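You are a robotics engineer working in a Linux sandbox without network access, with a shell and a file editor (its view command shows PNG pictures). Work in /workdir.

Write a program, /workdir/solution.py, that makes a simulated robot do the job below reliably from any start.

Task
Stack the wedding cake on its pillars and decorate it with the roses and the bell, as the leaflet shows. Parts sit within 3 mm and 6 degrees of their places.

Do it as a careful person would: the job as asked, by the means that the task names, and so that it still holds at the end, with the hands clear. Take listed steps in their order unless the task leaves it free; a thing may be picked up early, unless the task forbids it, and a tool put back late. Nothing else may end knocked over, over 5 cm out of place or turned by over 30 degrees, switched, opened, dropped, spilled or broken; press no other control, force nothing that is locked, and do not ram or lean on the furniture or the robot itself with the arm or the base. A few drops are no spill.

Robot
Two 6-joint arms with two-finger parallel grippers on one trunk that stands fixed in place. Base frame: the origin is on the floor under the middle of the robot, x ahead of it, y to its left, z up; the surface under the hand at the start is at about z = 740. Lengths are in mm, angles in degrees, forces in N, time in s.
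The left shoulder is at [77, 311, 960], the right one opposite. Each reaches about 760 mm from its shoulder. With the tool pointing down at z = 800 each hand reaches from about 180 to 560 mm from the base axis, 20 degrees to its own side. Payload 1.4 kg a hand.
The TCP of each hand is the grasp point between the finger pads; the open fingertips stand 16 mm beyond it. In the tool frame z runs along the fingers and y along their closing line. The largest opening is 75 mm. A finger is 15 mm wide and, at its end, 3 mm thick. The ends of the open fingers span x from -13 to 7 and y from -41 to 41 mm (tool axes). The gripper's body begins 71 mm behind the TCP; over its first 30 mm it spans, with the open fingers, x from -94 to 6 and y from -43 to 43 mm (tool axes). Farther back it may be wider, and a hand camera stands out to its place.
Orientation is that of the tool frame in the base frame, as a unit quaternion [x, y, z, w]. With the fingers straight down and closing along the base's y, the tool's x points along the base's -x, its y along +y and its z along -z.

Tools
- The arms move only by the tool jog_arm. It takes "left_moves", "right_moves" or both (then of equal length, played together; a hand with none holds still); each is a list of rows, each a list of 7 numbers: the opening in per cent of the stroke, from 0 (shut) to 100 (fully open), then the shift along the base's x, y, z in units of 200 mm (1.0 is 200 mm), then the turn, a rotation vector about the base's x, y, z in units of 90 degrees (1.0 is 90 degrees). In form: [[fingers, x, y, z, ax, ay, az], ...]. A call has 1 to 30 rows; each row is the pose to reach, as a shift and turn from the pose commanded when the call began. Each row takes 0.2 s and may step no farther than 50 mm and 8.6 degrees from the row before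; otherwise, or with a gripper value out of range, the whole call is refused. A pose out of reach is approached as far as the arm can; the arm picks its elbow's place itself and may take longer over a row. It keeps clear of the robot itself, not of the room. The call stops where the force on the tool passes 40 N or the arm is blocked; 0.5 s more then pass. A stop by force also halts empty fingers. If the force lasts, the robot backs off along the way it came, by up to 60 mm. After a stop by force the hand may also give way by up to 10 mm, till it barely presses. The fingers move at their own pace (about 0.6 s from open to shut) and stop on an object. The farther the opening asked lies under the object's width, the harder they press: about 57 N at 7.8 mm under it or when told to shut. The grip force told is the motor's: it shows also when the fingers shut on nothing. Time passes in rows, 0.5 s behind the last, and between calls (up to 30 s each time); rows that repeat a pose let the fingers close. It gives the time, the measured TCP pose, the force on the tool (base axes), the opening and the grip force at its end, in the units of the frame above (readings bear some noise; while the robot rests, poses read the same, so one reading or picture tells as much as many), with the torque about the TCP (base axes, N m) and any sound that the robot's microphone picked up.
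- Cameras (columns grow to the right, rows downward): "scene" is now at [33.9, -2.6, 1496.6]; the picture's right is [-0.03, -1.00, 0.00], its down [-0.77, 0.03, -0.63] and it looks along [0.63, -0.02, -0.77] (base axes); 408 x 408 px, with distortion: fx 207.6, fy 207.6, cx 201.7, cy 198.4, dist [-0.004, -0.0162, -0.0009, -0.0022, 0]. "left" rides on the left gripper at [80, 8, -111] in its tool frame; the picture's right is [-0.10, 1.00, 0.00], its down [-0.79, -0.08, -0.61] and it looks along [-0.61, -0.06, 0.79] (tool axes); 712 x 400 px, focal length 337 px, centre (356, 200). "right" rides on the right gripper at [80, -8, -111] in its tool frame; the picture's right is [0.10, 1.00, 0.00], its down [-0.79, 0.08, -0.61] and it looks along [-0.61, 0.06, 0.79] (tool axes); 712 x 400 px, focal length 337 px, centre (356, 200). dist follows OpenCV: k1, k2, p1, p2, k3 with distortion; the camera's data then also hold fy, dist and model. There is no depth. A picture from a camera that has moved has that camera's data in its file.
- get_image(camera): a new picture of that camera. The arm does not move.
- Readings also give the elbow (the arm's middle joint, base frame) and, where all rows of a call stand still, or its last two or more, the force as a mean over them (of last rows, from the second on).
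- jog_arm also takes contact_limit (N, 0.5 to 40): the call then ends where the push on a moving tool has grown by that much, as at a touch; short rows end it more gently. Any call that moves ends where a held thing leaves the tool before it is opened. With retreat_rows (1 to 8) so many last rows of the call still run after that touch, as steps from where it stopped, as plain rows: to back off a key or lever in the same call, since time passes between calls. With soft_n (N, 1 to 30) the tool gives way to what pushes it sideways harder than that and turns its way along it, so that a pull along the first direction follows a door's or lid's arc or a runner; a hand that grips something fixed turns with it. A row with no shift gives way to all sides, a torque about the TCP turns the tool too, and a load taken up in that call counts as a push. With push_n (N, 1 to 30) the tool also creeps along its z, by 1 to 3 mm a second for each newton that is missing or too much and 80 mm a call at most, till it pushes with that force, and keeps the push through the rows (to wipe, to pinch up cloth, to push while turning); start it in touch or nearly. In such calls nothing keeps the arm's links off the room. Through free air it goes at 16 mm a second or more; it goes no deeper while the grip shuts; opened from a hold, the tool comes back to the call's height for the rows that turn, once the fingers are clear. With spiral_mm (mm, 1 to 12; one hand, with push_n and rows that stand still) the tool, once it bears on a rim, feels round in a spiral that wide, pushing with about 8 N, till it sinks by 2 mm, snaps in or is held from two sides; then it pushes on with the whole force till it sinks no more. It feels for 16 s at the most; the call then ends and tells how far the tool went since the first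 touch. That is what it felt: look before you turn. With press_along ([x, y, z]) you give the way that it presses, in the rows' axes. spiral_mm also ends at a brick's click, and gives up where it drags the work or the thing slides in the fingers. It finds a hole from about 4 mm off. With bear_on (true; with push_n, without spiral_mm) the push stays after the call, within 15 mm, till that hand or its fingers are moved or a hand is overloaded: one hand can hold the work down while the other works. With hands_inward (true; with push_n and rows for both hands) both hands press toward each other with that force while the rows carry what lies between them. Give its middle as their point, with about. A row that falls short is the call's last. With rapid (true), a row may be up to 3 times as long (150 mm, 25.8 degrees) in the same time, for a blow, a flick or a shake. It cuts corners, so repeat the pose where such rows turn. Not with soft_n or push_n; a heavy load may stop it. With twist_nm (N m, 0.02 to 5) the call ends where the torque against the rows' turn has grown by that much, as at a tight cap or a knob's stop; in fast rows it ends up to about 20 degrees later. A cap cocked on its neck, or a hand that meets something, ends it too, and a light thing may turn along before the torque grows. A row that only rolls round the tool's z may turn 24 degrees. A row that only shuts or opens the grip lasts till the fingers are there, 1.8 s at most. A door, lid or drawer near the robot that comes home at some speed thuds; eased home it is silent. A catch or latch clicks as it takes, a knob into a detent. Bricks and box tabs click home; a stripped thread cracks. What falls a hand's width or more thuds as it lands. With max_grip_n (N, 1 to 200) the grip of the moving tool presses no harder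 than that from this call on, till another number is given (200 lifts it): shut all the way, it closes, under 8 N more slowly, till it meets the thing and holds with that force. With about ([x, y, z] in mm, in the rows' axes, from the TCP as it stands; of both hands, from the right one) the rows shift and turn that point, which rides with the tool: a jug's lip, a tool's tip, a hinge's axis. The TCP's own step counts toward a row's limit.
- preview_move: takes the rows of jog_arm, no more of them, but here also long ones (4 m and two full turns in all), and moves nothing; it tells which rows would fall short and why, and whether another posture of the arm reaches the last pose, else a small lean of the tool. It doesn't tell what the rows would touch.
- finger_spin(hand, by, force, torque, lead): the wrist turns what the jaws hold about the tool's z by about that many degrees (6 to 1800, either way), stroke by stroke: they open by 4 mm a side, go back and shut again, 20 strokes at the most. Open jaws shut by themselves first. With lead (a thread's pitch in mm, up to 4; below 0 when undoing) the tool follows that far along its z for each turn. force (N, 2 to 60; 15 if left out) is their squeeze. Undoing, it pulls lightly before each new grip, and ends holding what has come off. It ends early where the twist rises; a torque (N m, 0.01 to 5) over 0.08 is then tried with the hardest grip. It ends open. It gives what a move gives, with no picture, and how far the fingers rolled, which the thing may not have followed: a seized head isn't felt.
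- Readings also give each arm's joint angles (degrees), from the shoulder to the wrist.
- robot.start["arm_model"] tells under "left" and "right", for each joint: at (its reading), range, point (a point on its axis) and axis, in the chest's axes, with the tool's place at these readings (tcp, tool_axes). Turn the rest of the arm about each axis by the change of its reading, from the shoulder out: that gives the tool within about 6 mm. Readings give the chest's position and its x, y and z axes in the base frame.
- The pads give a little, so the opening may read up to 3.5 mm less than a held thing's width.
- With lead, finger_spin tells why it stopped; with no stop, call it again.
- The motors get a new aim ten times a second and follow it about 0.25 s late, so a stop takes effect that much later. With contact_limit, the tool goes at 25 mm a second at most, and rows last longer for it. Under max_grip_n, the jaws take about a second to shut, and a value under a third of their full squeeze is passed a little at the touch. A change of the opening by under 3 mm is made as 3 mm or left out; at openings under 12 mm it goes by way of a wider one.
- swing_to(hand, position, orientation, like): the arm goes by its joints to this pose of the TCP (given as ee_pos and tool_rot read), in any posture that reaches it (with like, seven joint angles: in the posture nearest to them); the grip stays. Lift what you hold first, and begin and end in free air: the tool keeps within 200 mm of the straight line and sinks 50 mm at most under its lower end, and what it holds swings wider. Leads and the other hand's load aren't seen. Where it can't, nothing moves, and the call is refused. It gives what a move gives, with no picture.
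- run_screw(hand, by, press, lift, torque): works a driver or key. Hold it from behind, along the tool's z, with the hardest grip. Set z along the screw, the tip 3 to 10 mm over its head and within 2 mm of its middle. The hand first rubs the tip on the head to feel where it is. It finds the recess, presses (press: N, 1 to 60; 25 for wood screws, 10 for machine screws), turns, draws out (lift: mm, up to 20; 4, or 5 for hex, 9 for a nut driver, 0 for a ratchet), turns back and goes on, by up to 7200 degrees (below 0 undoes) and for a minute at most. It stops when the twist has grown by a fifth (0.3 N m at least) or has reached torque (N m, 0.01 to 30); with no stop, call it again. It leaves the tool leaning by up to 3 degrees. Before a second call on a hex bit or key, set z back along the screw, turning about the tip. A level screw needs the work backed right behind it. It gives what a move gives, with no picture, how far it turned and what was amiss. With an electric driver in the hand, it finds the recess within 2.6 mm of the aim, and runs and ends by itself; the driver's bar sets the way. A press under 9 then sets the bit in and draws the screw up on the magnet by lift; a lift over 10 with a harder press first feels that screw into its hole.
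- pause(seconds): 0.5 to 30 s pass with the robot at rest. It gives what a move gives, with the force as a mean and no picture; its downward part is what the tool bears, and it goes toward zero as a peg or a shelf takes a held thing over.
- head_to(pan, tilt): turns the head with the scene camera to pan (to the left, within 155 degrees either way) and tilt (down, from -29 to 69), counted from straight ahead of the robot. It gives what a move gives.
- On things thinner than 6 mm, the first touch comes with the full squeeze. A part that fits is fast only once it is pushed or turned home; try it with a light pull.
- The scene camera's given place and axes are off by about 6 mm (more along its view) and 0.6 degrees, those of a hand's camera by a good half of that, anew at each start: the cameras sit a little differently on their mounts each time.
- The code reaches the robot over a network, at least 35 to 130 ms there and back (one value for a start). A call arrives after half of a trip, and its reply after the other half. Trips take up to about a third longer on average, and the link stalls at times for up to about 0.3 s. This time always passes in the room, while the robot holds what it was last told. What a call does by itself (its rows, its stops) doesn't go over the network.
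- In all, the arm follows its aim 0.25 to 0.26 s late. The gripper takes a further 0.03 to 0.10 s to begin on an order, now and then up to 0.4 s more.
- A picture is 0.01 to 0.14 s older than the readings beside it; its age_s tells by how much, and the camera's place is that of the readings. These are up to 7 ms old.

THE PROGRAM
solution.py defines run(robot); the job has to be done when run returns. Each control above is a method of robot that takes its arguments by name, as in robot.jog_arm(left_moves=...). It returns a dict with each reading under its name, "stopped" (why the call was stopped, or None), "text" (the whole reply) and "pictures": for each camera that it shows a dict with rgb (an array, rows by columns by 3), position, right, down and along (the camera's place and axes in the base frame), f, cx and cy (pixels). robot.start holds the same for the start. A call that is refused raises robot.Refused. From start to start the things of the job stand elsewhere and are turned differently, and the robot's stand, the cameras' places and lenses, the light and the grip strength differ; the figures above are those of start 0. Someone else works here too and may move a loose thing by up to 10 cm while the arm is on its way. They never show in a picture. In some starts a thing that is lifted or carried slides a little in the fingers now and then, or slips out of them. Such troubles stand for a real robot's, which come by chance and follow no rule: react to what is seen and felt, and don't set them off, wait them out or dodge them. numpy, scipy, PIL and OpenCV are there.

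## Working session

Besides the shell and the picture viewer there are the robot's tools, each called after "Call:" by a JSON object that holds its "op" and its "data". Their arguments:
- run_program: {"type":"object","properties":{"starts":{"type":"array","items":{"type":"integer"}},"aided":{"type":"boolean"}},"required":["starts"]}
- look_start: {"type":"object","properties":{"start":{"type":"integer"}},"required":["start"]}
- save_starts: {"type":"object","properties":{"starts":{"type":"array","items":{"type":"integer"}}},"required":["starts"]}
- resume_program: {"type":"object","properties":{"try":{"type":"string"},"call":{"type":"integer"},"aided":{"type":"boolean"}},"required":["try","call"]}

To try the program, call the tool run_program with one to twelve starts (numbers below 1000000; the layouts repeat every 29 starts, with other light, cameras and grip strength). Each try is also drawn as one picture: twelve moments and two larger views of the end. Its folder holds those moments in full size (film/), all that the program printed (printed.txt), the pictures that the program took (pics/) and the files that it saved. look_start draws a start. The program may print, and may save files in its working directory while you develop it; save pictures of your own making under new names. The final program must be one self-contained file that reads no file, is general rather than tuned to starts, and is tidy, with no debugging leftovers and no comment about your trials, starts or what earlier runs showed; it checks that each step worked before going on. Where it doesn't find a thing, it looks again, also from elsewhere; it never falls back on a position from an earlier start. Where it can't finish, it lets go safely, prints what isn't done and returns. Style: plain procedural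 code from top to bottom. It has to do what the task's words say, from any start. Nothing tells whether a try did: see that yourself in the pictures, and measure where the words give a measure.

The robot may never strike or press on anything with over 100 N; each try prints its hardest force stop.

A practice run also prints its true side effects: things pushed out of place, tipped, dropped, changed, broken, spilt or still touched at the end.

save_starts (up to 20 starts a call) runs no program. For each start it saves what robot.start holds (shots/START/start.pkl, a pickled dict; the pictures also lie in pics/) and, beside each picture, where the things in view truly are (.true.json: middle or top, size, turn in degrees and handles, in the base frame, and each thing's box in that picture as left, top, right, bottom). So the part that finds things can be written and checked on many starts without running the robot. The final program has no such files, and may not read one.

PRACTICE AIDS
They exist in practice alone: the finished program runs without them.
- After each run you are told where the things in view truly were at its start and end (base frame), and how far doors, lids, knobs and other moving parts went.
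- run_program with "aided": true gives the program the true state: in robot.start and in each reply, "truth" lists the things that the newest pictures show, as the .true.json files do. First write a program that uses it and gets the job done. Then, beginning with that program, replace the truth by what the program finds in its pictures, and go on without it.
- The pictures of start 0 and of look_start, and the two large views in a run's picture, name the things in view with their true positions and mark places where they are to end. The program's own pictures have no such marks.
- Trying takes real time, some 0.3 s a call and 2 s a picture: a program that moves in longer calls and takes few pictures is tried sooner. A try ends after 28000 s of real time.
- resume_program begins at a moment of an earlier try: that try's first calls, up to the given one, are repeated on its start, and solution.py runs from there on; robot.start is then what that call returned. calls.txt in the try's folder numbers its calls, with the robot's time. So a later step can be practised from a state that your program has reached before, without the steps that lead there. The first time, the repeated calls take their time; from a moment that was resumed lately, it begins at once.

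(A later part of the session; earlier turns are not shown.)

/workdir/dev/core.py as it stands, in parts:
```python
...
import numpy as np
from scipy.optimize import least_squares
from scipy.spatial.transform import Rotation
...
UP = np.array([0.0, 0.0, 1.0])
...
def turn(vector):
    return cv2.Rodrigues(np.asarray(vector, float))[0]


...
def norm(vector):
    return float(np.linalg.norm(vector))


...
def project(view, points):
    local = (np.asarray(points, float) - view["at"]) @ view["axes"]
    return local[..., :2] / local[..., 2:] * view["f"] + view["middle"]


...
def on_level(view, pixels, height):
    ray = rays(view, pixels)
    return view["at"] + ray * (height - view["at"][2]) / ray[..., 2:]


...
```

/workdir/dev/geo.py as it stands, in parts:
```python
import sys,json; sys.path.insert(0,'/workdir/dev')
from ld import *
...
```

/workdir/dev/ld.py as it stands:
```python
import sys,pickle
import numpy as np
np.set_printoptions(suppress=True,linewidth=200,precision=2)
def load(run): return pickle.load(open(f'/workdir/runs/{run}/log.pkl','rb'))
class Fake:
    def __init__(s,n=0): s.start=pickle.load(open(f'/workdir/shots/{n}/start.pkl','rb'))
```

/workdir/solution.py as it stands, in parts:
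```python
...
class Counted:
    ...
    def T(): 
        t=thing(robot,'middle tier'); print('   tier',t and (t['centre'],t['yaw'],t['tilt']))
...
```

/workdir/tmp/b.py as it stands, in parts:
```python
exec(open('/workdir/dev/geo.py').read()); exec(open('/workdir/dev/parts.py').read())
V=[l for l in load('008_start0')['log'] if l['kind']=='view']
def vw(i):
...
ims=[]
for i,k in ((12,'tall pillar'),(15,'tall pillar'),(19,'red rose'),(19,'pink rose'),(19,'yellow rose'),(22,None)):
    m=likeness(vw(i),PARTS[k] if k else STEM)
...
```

View /workdir/tmp/m.png

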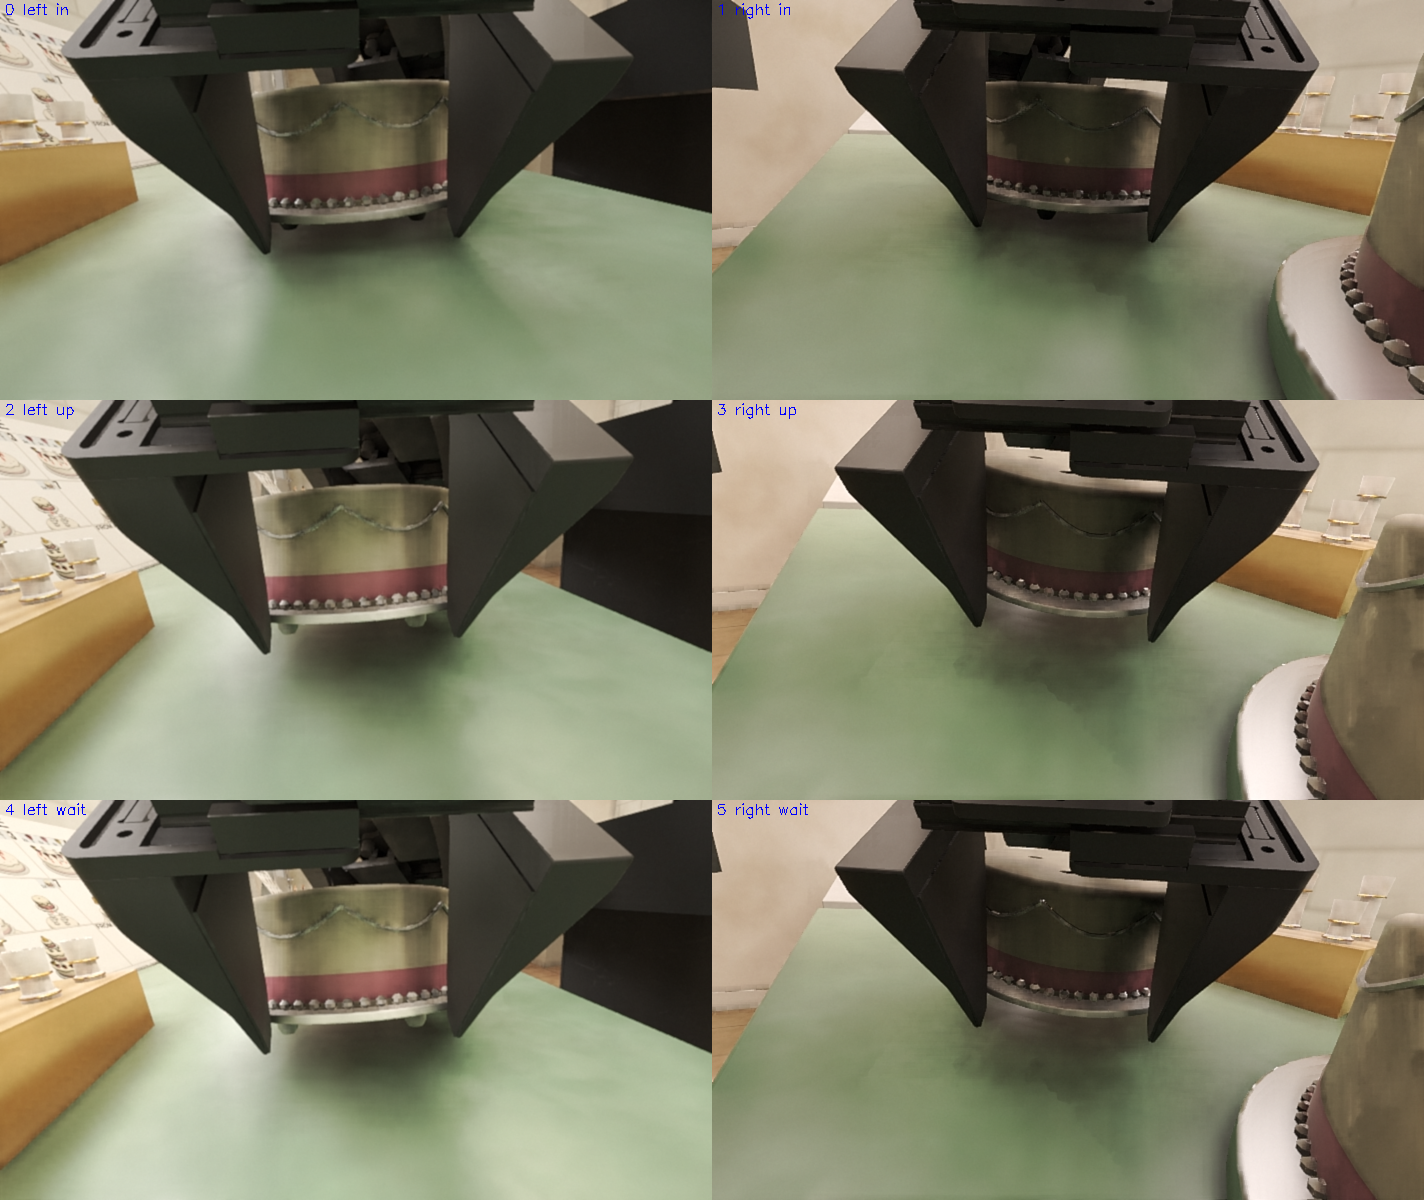

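```bash
cd /workdir; cat > dev/parts.py <<'E'


# ---------------------------------------------------------------- round parts in pictures

def pillar_profile(spike, height):
    return [(-spike, 1.0), (8 - spike, 3.7), (0, 3.7), (0, 10), (4, 10), (4, 7.5), (height - 16, 7.5), (height - 16, 10), (height, 10)]


ROSE_PROFILE = [(-22, 0.6), (-18, 2.3), (0, 2.3), (0, 7), (8, 11), (19, 14), (22, 9)]
BELL_PROFILE = [(-22, 0.6), (-18, 2.3), (0, 2.3), (0, 17), (3, 16.5), (10, 12.5), (22, 10.5), (28, 8), (31, 3), (33, 3), (36, 4.3), (39, 2)]
PARTS = {
    "tall pillar": {"profile": pillar_profile(44, 50), "rings": (3.5, 34), "colour": None},
    "short pillar": {"profile": pillar_profile(33, 30), "rings": (3.5, 14), "colour": None},
    "red rose": {"profile": ROSE_PROFILE, "rings": (), "colour": (1.3, 0, 0.9)},
    "pink rose": {"profile": ROSE_PROFILE, "rings": (), "colour": (0.55, 0.2, 0.5)},
    "yellow rose": {"profile": ROSE_PROFILE, "rings": (), "colour": (0.1, -1.4, 0.8)},
    "bell": {"profile": BELL_PROFILE, "rings": (), "colour": (0.3, -1.4, 0.8)},
}
STEM_COLOUR = (-0.4, -0.9, 0.7)


def likeness(view, colour):
    """How well each pixel fits a colour (redness, blueness, spread), or white if none is given."""
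    rgb = view["rgb"] / view["white"]
    if colour is None:
        return np.clip((3 * rgb[..., 2] - 2 * rgb[..., 1]) / 170, -0.2, 1.3)
    logs = np.log(cv2.GaussianBlur(rgb, (0, 0), 0.7) + 8)
    redness, blueness = np.minimum(logs[..., 0] - logs[..., 1], 1.3), np.maximum(logs[..., 2] - logs[..., 1], -1.4)
    near = 1 - np.hypot(redness - colour[0], blueness - colour[1]) / colour[2]
    return np.clip(1.5 * near, 0, 1) * np.clip((rgb.max(2) - 45) / 50, 0, 1)


def outline(view, part, seat, axis, whole):
    """The part's circles in the picture: those of its body (with the stem, if whole) and its dark rings."""
    side = np.cross(axis, view["at"] - seat)
    side /= norm(side)
    angles = np.linspace(0, 2 * np.pi, 24, endpoint=False)
    circle = np.outer(np.cos(angles), side) + np.outer(np.sin(angles), np.cross(axis, side) * -1)
    body = part["profile"][0 if whole else 3:]
    sizes = np.array(body + [(height + edge, 10.4) for height in part["rings"] for edge in (0.8, -0.8)], float)
    circles = project(view, seat + sizes[:, :1, None] * axis + sizes[:, 1:, None] * circle)
    return circles[:len(body)], circles[len(body):]


def silhouette(circles, corner, size, zoom=3):
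    body, rings = [np.round(((c - corner + 0.5) * zoom - 0.5) * 16).astype(np.int32) for c in circles]
    canvas = np.zeros((size[1] * zoom, size[0] * zoom), np.uint8)
    for lower, upper in zip(body, body[1:]):
        cv2.fillConvexPoly(canvas, cv2.convexHull(np.vstack([lower, upper])), 255, shift=4)
    for upper, lower in zip(rings[::2], rings[1::2]):
        cv2.fillPoly(canvas, [np.vstack([upper[:13], lower[12::-1]])], 0, shift=4)
    return cv2.resize(canvas, tuple(size), interpolation=cv2.INTER_AREA).astype(np.float32) / 255


def edges(image, blur):
    return cv2.GaussianBlur(image, (0, 0), 0.7) - cv2.GaussianBlur(image, (0, 0), blur)


def window(image, circles, margin):
    """The piece of a picture round an outline, and its corner."""
    points = circles[0].reshape(-1, 2)
    corner = np.floor(points.min(0)).astype(int) - margin
    size = np.ceil(points.max(0)).astype(int) + margin - corner
    back = np.float32([[1, 0, -corner[0]], [0, 1, -corner[1]]])
    return cv2.warpAffine(image, back, tuple(size), flags=cv2.INTER_NEAREST), corner, size


def search(view, marks, part, seat, axis, whole, reach, blur=5):
    """Slide the part's silhouette over the picture. Returns how well it fits at best, and the shift in pixels."""
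    circles = outline(view, part, seat, axis, whole)
    _, corner, size = window(marks, circles, 2)
    stencil = silhouette(circles, corner, size)
    ideal = (np.pad(stencil, 12) * edges(np.pad(stencil, 12), blur)).sum()
    scores = cv2.matchTemplate(window(marks, circles, 2 + reach)[0], stencil, cv2.TM_CCORR) / ideal
    _, score, _, place = cv2.minMaxLoc(scores)
    return score, np.array(place, float) - reach


def refine(view, marks, part, seat, axis, whole, freedom, blur=5):
    """Fit the part's pose. Each row of freedom is a likely shift and turn. Returns score, seat and axis."""
    circles = outline(view, part, seat, axis, whole)
    piece, corner, size = window(marks, circles, 14)
    stencil = silhouette(circles, corner, size)
    ideal = (stencil * edges(stencil, blur)).sum()

    def pose(x):
        change = x @ freedom
        return seat + change[:3], turn(change[3:]) @ axis

    def score(x):
        return (silhouette(outline(view, part, *pose(x), whole), corner, size) * piece).sum() / ideal

    count = len(freedom)
    best = minimize(lambda x: 0.002 * x @ x - score(x), np.zeros(count), method="Nelder-Mead",
                    options={"initial_simplex": np.vstack([np.zeros(count), 0.6 * np.eye(count)]), "xatol": 0.02, "fatol": 1e-4, "maxfev": 400}).x
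    return (score(best), *pose(best))
E
sed -i 's/from scipy.optimize import least_squares/from scipy.optimize import least_squares, minimize/' dev/core.py
cat > dev/vis.py <<'E'
import sys,time; sys.path.insert(0,'/workdir/dev')
from geo import *
exec(open('/workdir/dev/parts.py').read())
def views(run):
    out=[]
    for l in load(run)['log']:
        if l['kind']=='view':
            v=dict(l['view'],rgb=l['view']['rgb'].astype(np.float32),tag=l['tag'],side=l['side'],width=l['width']); v.setdefault('white',np.ones(3,np.float32)); out.append(v)
    return out
def overlay(v,part,seat,axis,whole,z=4,m=14,img=None,text=''):
    c=outline(v,part,seat,axis,whole)
    src=v['rgb'] if img is None else np.repeat(np.clip(img*200,0,255)[...,None],3,2).astype(np.float32)
    piece,corner,size=window(src,c,m)
    big=cv2.resize(piece,None,fx=z,fy=z,interpolation=cv2.INTER_CUBIC).clip(0,255).astype(np.uint8)[...,::-1].copy()
    s=silhouette([(k-corner+.5)*z-.5 for k in c],np.zeros(2),size*z)>.5
    e=s^cv2.erode(s.astype(np.uint8),np.ones((3,3))).astype(bool)
    big[e]=(255,0,0)
    big=big[::-1,::-1].copy(); cv2.putText(big,text,(2,12),0,0.45,(0,0,255),1)
    return big
def tile(ims,width=1600,out='/workdir/tmp/m.png'):
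    rows=[[]]
    for i in ims:
        if sum(k.shape[1] for k in rows[-1])+i.shape[1]>width and rows[-1]: rows.append([])
        rows[-1].append(i)
    R=[]
    for r in rows:
        h=max(i.shape[0] for i in r); x=np.hstack([cv2.copyMakeBorder(i,0,h-i.shape[0],0,0,0) for i in r])
        R.append(x)
    W=max(x.shape[1] for x in R)
    cv2.imwrite(out,np.vstack([cv2.copyMakeBorder(x,0,0,0,W-x.shape[1],0) for x in R]))
E
cat > tmp/a.py <<'E'
exec(open('/workdir/dev/vis.py').read())
V=views('008_start0'); ims=[]
W={'left':np.float32([1.03,1,0.95]),'right':np.float32([1.06,1,0.97])}
for i,name,seat in [(10,'tall pillar',(599,255,790)),(12,'tall pillar',(599,255,790)),(13,'tall pillar',(599,255,790)),(19,'pink rose',(502,-348,770)),(20,'pink rose',(502,-348,770)),(20,'yellow rose',(517.5,-290,770)),(20,'red rose',(533,-232,770)),(20,'bell',(486,-406,770))]:
    v=V[i]; v['white']=W[v['side']]; P=PARTS[name]; seat=np.array(seat,float)
    t=time.time()
    lk=likeness(v,P['colour']); mk=edges(lk,5)
    s,d=search(v,mk,P,seat,UP,False,30)
    seat2=on_level(v,project(v,seat)+d,seat[2])
    s2,seat3,ax=refine(v,mk,P,seat2,UP,False,np.eye(6)[:3]*[[3],[3],[3]])
    print(i,name,round(s,2),seat2,round(s2,2),seat3,round(time.time()-t,2))
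    ims.append(overlay(v,P,seat3,ax,False,text=str(i)))
for g,i,name,seat in [(13,14,'tall pillar',(599,255,790)),(13,15,'tall pillar',(599,255,790)),(13,24,'tall pillar',(599,255,790)),(13,25,'tall pillar',(599,255,790)),(21,22,'pink rose',(502,-348,770)),(21,23,'pink rose',(502,-348,770))]:
    v=V[i]; v['white']=W[v['side']]; P=PARTS[name]; p0,r0=V[g]['tool']; p,r=v['tool']
    loc=r0.T@(np.array(seat,float)-p0); loc[1]=0; seat=p+r@loc; ax=r@r0.T@UP
    lk=likeness(v,P['colour'])
    if P['colour']: lk=np.maximum(lk,likeness(v,STEM_COLOUR))
    mk=edges(lk,5); t=time.time()
    F=np.zeros((5,6)); F[:3,:3]=r.T*[[3],[1.5],[3]]; F[3:,3:]=r.T[:2]*np.radians([[2],[3]])
    s2,seat3,ax3=refine(v,mk,P,seat,ax,True,F)
    print(i,name,round(s2,2),loc,r.T@(seat3-p),np.degrees(r.T@np.cross(ax,ax3)),'tip',project(v,seat3+P['profile'][0][0]*ax3),round(time.time()-t,2))
    ims.append(overlay(v,P,seat3,ax3,True,text=str(i)))
tile(ims)
E
python3 tmp/a.py
```

```text
10 tall pillar 0.53 [593.85 260.96 790.  ] 0.46 [594.4  260.68 789.85] 0.02
12 tall pillar 0.45 [591.72 260.98 790.  ] 0.4 [592.38 260.5  789.9 ] 0.03
13 tall pillar 0.37 [591.85 258.83 790.  ] 0.37 [592.12 258.46 790.35] 0.02
19 pink rose 0.62 [ 499.03 -349.92  770.  ] 0.66 [ 504.09 -349.58  763.7 ] 0.04
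20 pink rose 0.54 [ 497.35 -349.84  770.  ] 0.61 [ 505.26 -349.83  762.17] 0.03
20 yellow rose 0.45 [ 514.35 -294.7   770.  ] 0.52 [ 520.79 -290.32  763.07] 0.04
20 red rose 0.46 [ 528.04 -241.53  770.  ] 0.61 [ 539.47 -229.02  760.39] 0.04
20 bell 0.57 [ 485.11 -407.08  770.  ] 0.71 [ 488.72 -409.2   763.97] 0.04
14 tall pillar 0.28 [18.61  0.   37.95] [19.14  2.39 37.25] [-3.46  2.35  1.62] tip [353.04  29.34] 0.04
15 tall pillar 0.15 [18.61  0.   37.95] [17.39  2.45 40.43] [-3.49  0.59  1.63] tip [353.86  34.15] 0.04
24 tall pillar 0.13 [18.61  0.   37.95] [18.55  0.76 38.94] [-0.4   0.92  0.19] tip [344.91  32.61] 0.03
25 tall pillar 0.11 [18.61  0.   37.95] [18.81  0.37 38.27] [-0.04  1.36  0.02] tip [343.35  31.89] 0.03
22 pink rose 0.51 [ 3.3   0.   21.11] [-0.88 -1.1  30.87] [ 3.34 -0.08 -0.59] tip [354.76 134.44] 0.03
23 pink rose 0.47 [ 3.3   0.   21.11] [-0.48 -0.81 30.45] [ 3.09  2.   -0.55] tip [355.69 132.99] 0.03
```

View /workdir/tmp/m.png

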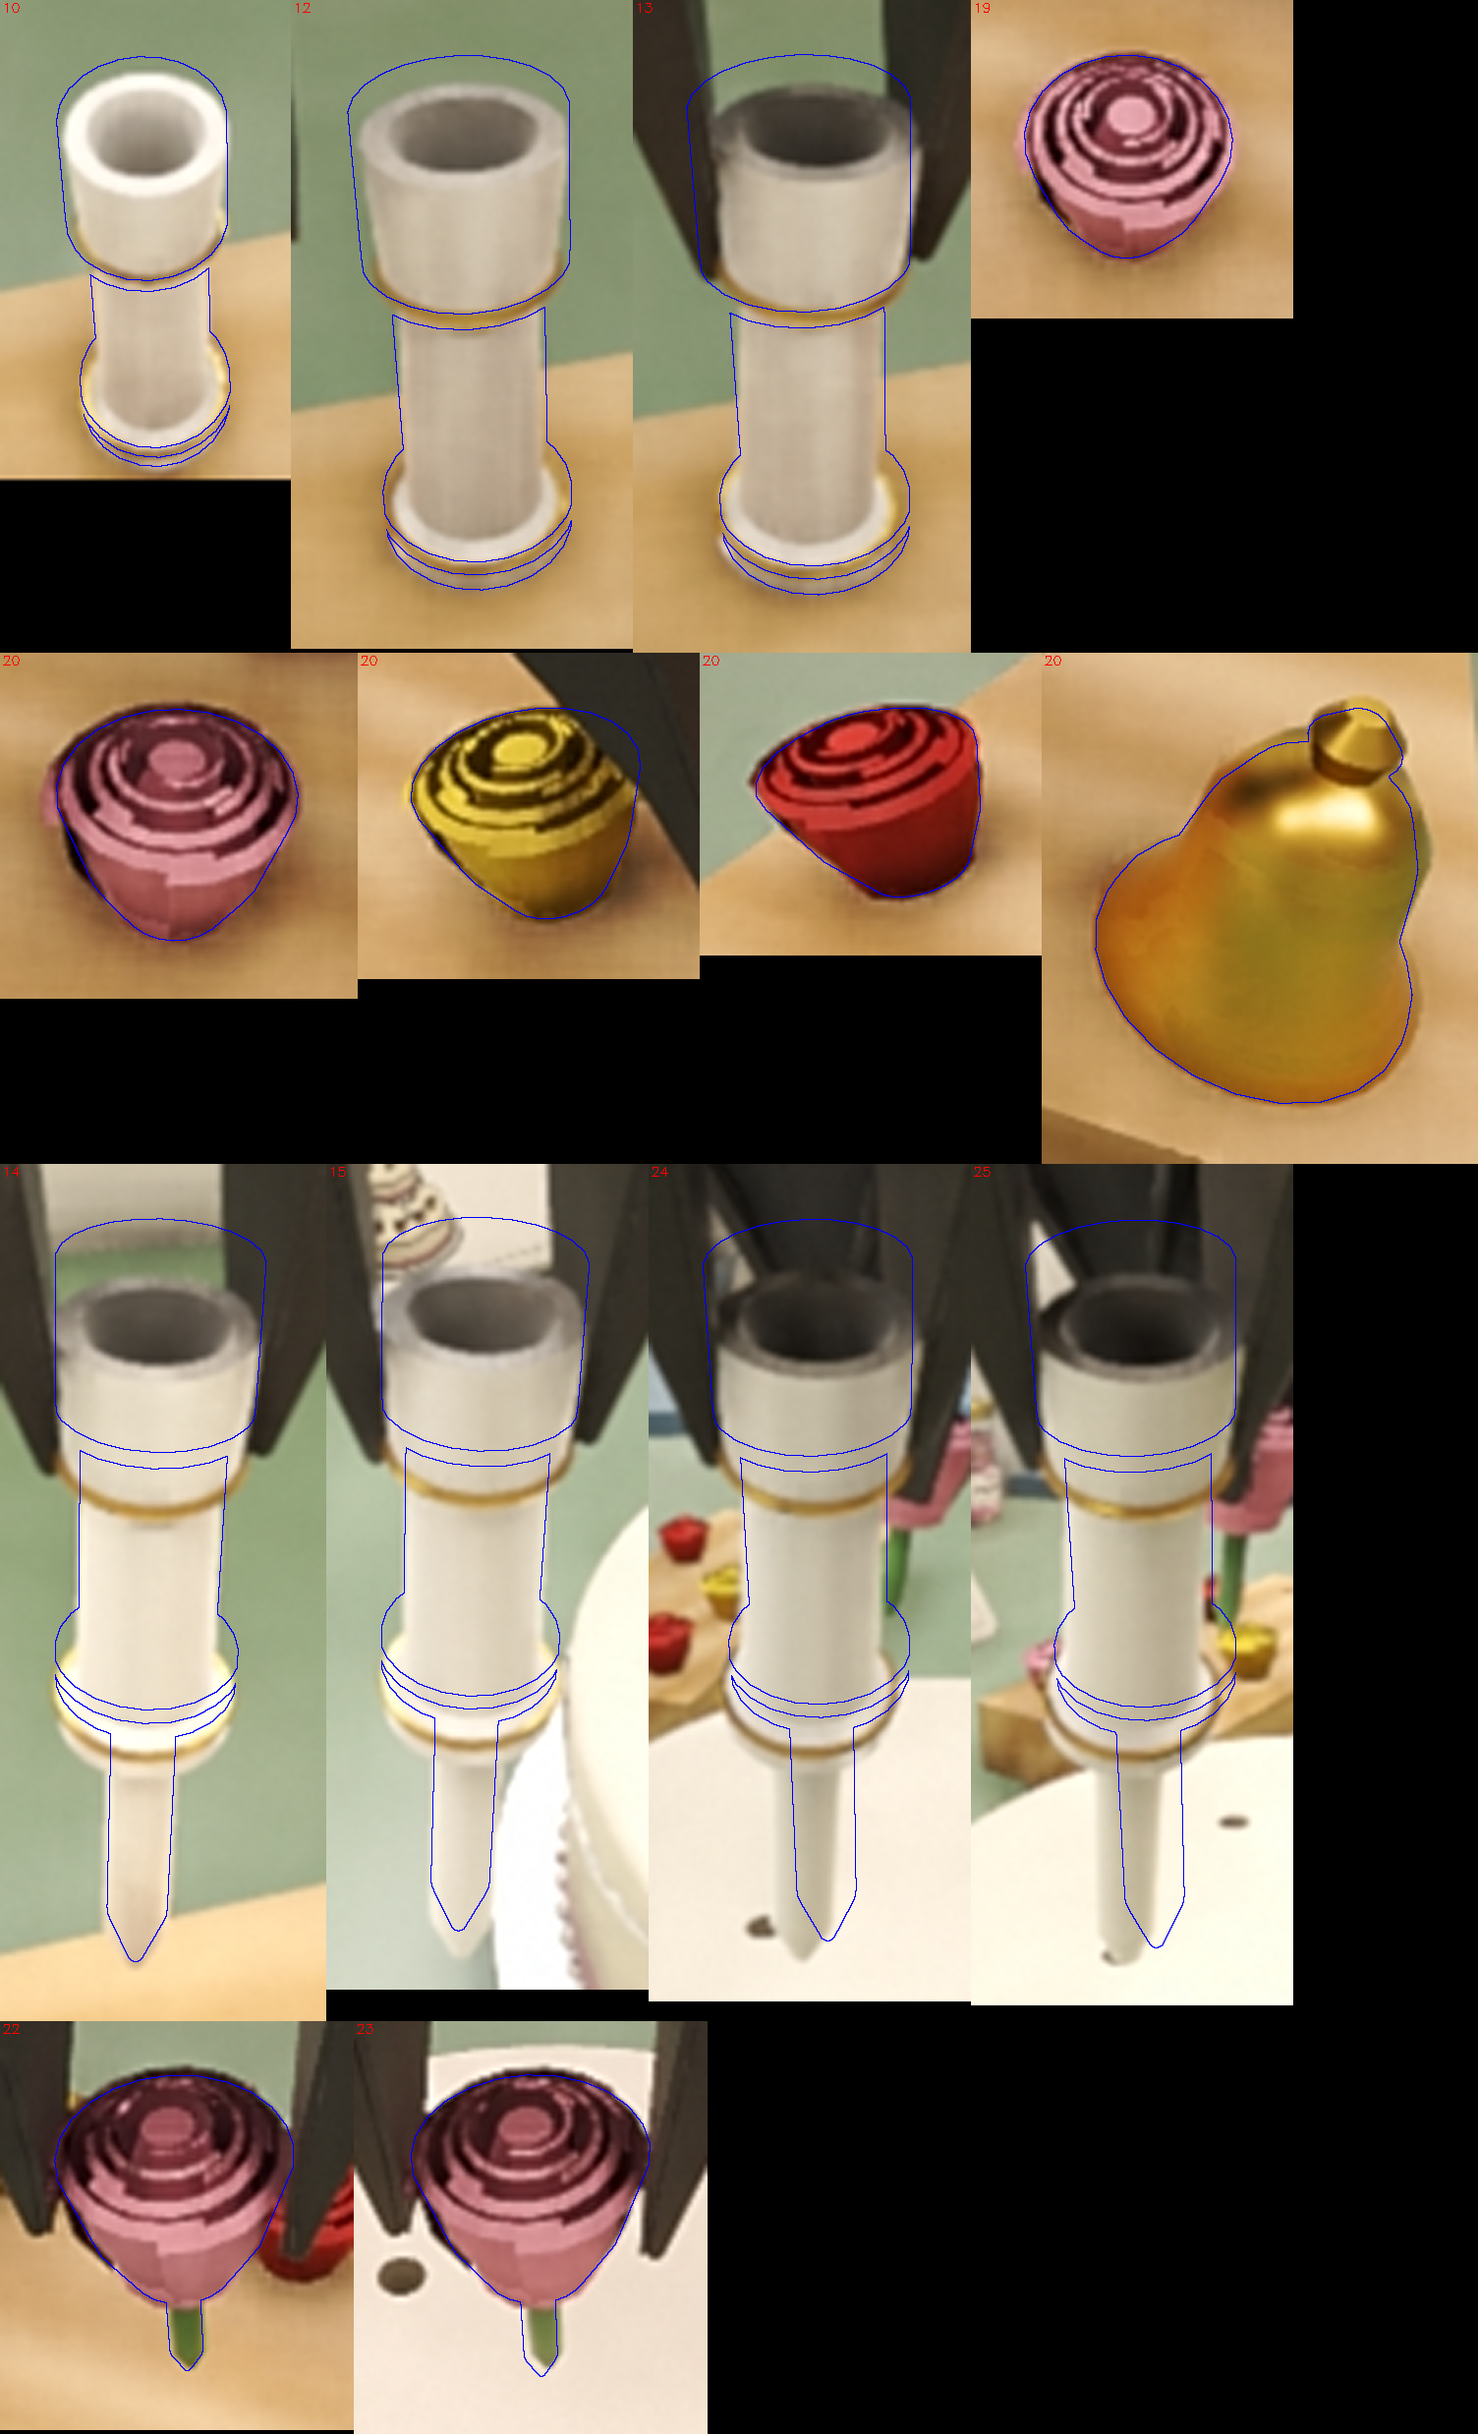

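```bash
cd /workdir; cat > dev/parts.py <<'E'


# ---------------------------------------------------------------- round parts in pictures

def pillar_profile(spike, height):
    return [(-spike, 0.8), (8 - spike, 3.75), (0, 3.75), (0, 9.2), (4, 9.2), (4, 7), (height - 16, 7), (height - 16, 9.2), (height, 9.2)]


ROSE_PROFILE = [(-22, 0.5), (-18, 2.1), (0, 2.1), (0, 7), (8, 10.8), (17, 13.4), (21, 9)]
BELL_PROFILE = [(-22, 0.5), (-18, 2.1), (0, 2.1), (0, 16.5), (3, 16), (10, 12.2), (22, 10.4), (28, 8), (31, 3), (33, 3), (36, 4.2), (39, 2)]
GOLD = (0.25, -1.2, 1.1)
PARTS = {
    "tall pillar": {"profile": pillar_profile(44, 50), "rings": (3.5, 34), "colour": None},
    "short pillar": {"profile": pillar_profile(33, 30), "rings": (3.5, 14), "colour": None},
    "red rose": {"profile": ROSE_PROFILE, "rings": (), "colour": (1.3, 0, 0.9)},
    "pink rose": {"profile": ROSE_PROFILE, "rings": (), "colour": (0.55, 0.2, 0.5)},
    "yellow rose": {"profile": ROSE_PROFILE, "rings": (), "colour": (0.1, -1.4, 0.8)},
    "bell": {"profile": BELL_PROFILE, "rings": (), "colour": (0.3, -1.4, 0.8)},
}


def likeness(view, colour):
    """How well each pixel fits a colour (redness, blueness, spread), or white if none is given."""
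    rgb = view["rgb"] / view["white"]
    if colour is None:
        return np.clip((3 * rgb[..., 2] - 2 * rgb[..., 1]) / 170, -0.2, 1.3)
    logs = np.log(cv2.GaussianBlur(rgb, (0, 0), 0.7) + 8)
    redness, blueness = np.minimum(logs[..., 0] - logs[..., 1], 1.3), np.maximum(logs[..., 2] - logs[..., 1], -1.4)
    near = 1 - np.hypot(redness - colour[0], blueness - colour[1]) / colour[2]
    return np.clip(1.5 * near, 0, 1) * np.clip((rgb.max(2) - 45) / 50, 0, 1)


def edges(image, blur=4):
    return cv2.GaussianBlur(image, (0, 0), 0.7) - cv2.GaussianBlur(image, (0, 0), blur)


def outline(view, part, seat, axis):
    """Polygons in the picture that cover the part's stem, its body and its gold rings."""
    side = np.cross(axis, view["at"] - seat)
    side /= norm(side)
    angles = np.linspace(0, 2 * np.pi, 24, endpoint=False)
    circle = np.outer(np.cos(angles), side) + np.outer(np.sin(angles), np.cross(side, axis))
    count = len(part["profile"])
    sizes = np.array(part["profile"] + [(height + edge, 9.6) for height in part["rings"] for edge in (0.9, -0.9)], float)
    circles = project(view, seat + sizes[:, :1, None] * axis + sizes[:, 1:, None] * circle).astype(np.float32)
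    hulls = [cv2.convexHull(np.vstack(circles[k:k + 2]))[:, 0] for k in range(count - 1)]
    rings = [np.vstack([circles[k, :13], circles[k + 1, 12::-1]]) for k in range(count, len(circles), 2)]
    return {"stem": hulls[:2], "body": hulls[3:], "rings": rings}


def stencil(filled, cut, corner, size):
    canvas = np.zeros((size[1] * 4, size[0] * 4), np.uint8)
    for polygons, value in ((filled, 255), (cut, 0)):
        for polygon in polygons:
            cv2.fillPoly(canvas, [np.round((polygon - corner + 0.375) * 64).astype(np.int32)], value, shift=4)
    return cv2.resize(canvas, tuple(size), interpolation=cv2.INTER_AREA).astype(np.float32) / 255


def frame(polygons, margin):
    points = np.vstack(polygons)
    corner = np.floor(points.min(0)).astype(int) - margin
    return corner, np.ceil(points.max(0)).astype(int) + margin - corner


def crop(image, corner, size):
    return cv2.warpAffine(image, np.float32([[1, 0, -corner[0]], [0, 1, -corner[1]]]), tuple(size), flags=cv2.INTER_NEAREST)


def slide(marks, filled, cut, reach, blur=4):
    """Slide a stencil over a picture's marks. Returns how well it fits at best, and its shift in pixels."""
    corner, size = frame(filled, 3 * blur)
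    shape = stencil(filled, cut, corner, size)
    scores = cv2.matchTemplate(crop(marks, corner - reach, size + 2 * reach), shape, cv2.TM_CCORR)
    _, score, _, (x, y) = cv2.minMaxLoc(cv2.resize(scores, None, fx=4, fy=4, interpolation=cv2.INTER_CUBIC))
    return score / (shape * edges(shape, blur)).sum(), np.array([x, y]) / 4 - 0.375 - reach


def find_standing(view, part, seat, reach, marks=None):
    """Look for an upright part within reach (mm) of a place. Returns how well it fits, and its place."""
    marks = edges(likeness(view, part["colour"])) if marks is None else marks
    middle = UP * part["profile"][-1][0] / 2
    for distance in (reach, 3):
        shape = outline(view, part, seat, UP)
        score, step = slide(marks, shape["body"], shape["rings"], int(distance * view["f"] / norm(seat - view["at"])) + 1)
        seat = on_level(view, project(view, seat + middle) + step, seat[2] + middle[2]) - middle
    return score, seat


def find_held(view, part, seat, axis):
    """Fit the pose of the part in the fingers. Returns how well body and stem show, its seat and its axis."""
    key = "rings" if part["rings"] else "body"
    marks = edges(likeness(view, GOLD if part["rings"] else part["colour"]))
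    shape = outline(view, part, seat, axis)
    _, step = slide(marks, shape[key], [], 22)
    corner, size = frame(shape["stem"] + shape["body"], 36)
    marks, colours = crop(marks, corner, size), crop(edges(view["rgb"], 3), corner, size)
    ideal = [(s * edges(s, blur)).sum() for s, blur in ((stencil(shape[key], [], corner, size), 4), (stencil(shape["stem"], shape["body"], corner, size), 3))]
    pivot, tool = view["tool"]

    def pose(x):
        swing = turn(tool[:, :2] @ np.radians(x[3:] * [2, 3]))
        return pivot + swing @ (seat - pivot) + tool @ (x[:3] * [2.5, 1.5, 2.5]), swing @ axis

    def scores(x):
        shape = outline(view, part, *pose(x))
        contrast = norm(np.tensordot(stencil(shape["stem"], shape["body"], corner, size), colours, 2)) / ideal[1]
        return (stencil(shape[key], [], corner, size) * marks).sum() / ideal[0], contrast / (contrast + 25)

    start = np.r_[tool.T @ view["axes"][:, :2] @ step * norm(pivot - view["at"]) / view["f"] / [2.5, 1.5, 2.5], 0, 0]
    for width in (0.7, 0.3):
        start = minimize(lambda x: 0.004 * x @ x - sum(scores(x)), start, method="Nelder-Mead",
                         options={"initial_simplex": start + np.vstack([np.zeros(5), width * np.eye(5)]), "xatol": 0.02, "maxfev": 300}).x
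    return (scores(start), *pose(start))
E
python3 - <<'E'
import re
s=open('/workdir/dev/vis.py').read()
a=s.index('def overlay'); b=s.index('def tile')
s=s[:a]+'''def overlay(v,part,seat,axis,whole,z=3,m=10,img=None,text=''):
    c=outline(v,part,seat,axis); F=c['body']+(c['stem'] if whole else [])
    src=v['rgb'] if img is None else np.repeat(np.clip(img*200,0,255)[...,None],3,2).astype(np.float32)
    corner,size=frame(F,m); piece=crop(src,corner,size)
    big=cv2.resize(piece,None,fx=z,fy=z,interpolation=cv2.INTER_CUBIC).clip(0,255).astype(np.uint8)[...,::-1].copy()
    up=lambda P:[(k-corner+.5)*z-.5 for k in P]
    s=stencil(up(F),up(c['rings']),np.zeros(2),size*z)>.5
    e=s^cv2.erode(s.astype(np.uint8),np.ones((3,3))).astype(bool)
    big[e]=(255,0,0)
    big=big[::-1,::-1].copy(); cv2.putText(big,text,(2,12),0,0.45,(0,0,255),1)
    return big
'''+s[b:]
open('/workdir/dev/vis.py','w').write(s)
E
cat > tmp/a.py <<'E'
exec(open('/workdir/dev/vis.py').read())
V=views('008_start0'); ims=[]
W={'left':np.float32([1.03,1,0.95]),'right':np.float32([1.06,1,0.97])}
for i,name,seat in [(10,'tall pillar',(599,255,790)),(12,'tall pillar',(599,255,790)),(13,'tall pillar',(599,255,790)),(19,'pink rose',(502,-348,770)),(20,'pink rose',(502,-348,770)),(20,'yellow rose',(517.5,-290,770)),(20,'red rose',(533,-232,770)),(20,'bell',(486,-406,770))]:
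    v=V[i]; v['white']=W[v['side']]; P=PARTS[name]; seat=np.array(seat,float)
    t=time.time()
    s,seat=find_standing(v,P,seat,20)
    print(i,name,round(s,2),seat,round(time.time()-t,2))
    ims.append(overlay(v,P,seat,UP,False,text=str(i)))
for g,i,name,seat in [(13,14,'tall pillar',(599,255,790)),(13,15,'tall pillar',(599,255,790)),(13,24,'tall pillar',(599,255,790)),(13,25,'tall pillar',(599,255,790)),(21,22,'pink rose',(502,-348,770)),(21,23,'pink rose',(502,-348,770))]:
    v=V[i]; v['white']=W[v['side']]; P=PARTS[name]; p0,r0=V[g]['tool']; p,r=v['tool']
    loc=r0.T@(np.array(seat,float)-p0); loc[1]=0; seat=p+r@loc; ax=r@r0.T@UP
    t=time.time()
    s2,seat3,ax3=find_held(v,P,seat,ax)
    print(i,name,np.round(s2,2),loc,r.T@(seat3-p),np.degrees(r.T@np.cross(ax,ax3)),'tip',project(v,seat3+P['profile'][0][0]*ax3),round(time.time()-t,2))
    ims.append(overlay(v,P,seat3,ax3,True,text=str(i)))
tile(ims)
E
python3 tmp/a.py
```

```text
10 tall pillar 0.57 [593.49 260.64 790.  ] 0.01
12 tall pillar 0.5 [591.69 260.65 790.  ] 0.01
13 tall pillar 0.4 [591.82 258.67 790.  ] 0.01
19 pink rose 0.7 [ 500.92 -349.82  770.  ] 0.02
20 pink rose 0.65 [ 499.18 -350.16  770.  ] 0.02
20 yellow rose 0.53 [ 514.77 -293.7   770.  ] 0.02
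20 red rose 0.5 [ 528.68 -238.31  770.  ] 0.02
20 bell 0.58 [ 484.62 -406.92  770.  ] 0.02
14 tall pillar [0.33 0.65] [18.61  0.   37.95] [23.36  3.06 38.22] [-3.3   0.66  1.54] tip [353.53  21.6 ] 0.23
15 tall pillar [0.27 0.51] [18.61  0.   37.95] [22.55  2.04 40.3 ] [-1.87  1.01  0.87] tip [349.13  22.5 ] 0.16
24 tall pillar [0.32 0.63] [18.61  0.   37.95] [22.22  2.51 41.49] [-2.74  0.52  1.28] tip [351.76  23.23] 0.16
25 tall pillar [0.37 0.69] [18.61  0.   37.95] [22.68  2.52 40.69] [-2.74  0.64  1.29] tip [351.65  22.35] 0.17
22 pink rose [0.54 0.82] [ 3.3   0.   21.11] [ 3.23 -1.62 23.21] [ 3.5  -0.32 -0.62] tip [354.34 134.05] 0.14
23 pink rose [0.55 0.84] [ 3.3   0.   21.11] [ 3.87 -1.58 21.9 ] [ 3.55 -0.38 -0.63] tip [354.48 134.11] 0.12
```

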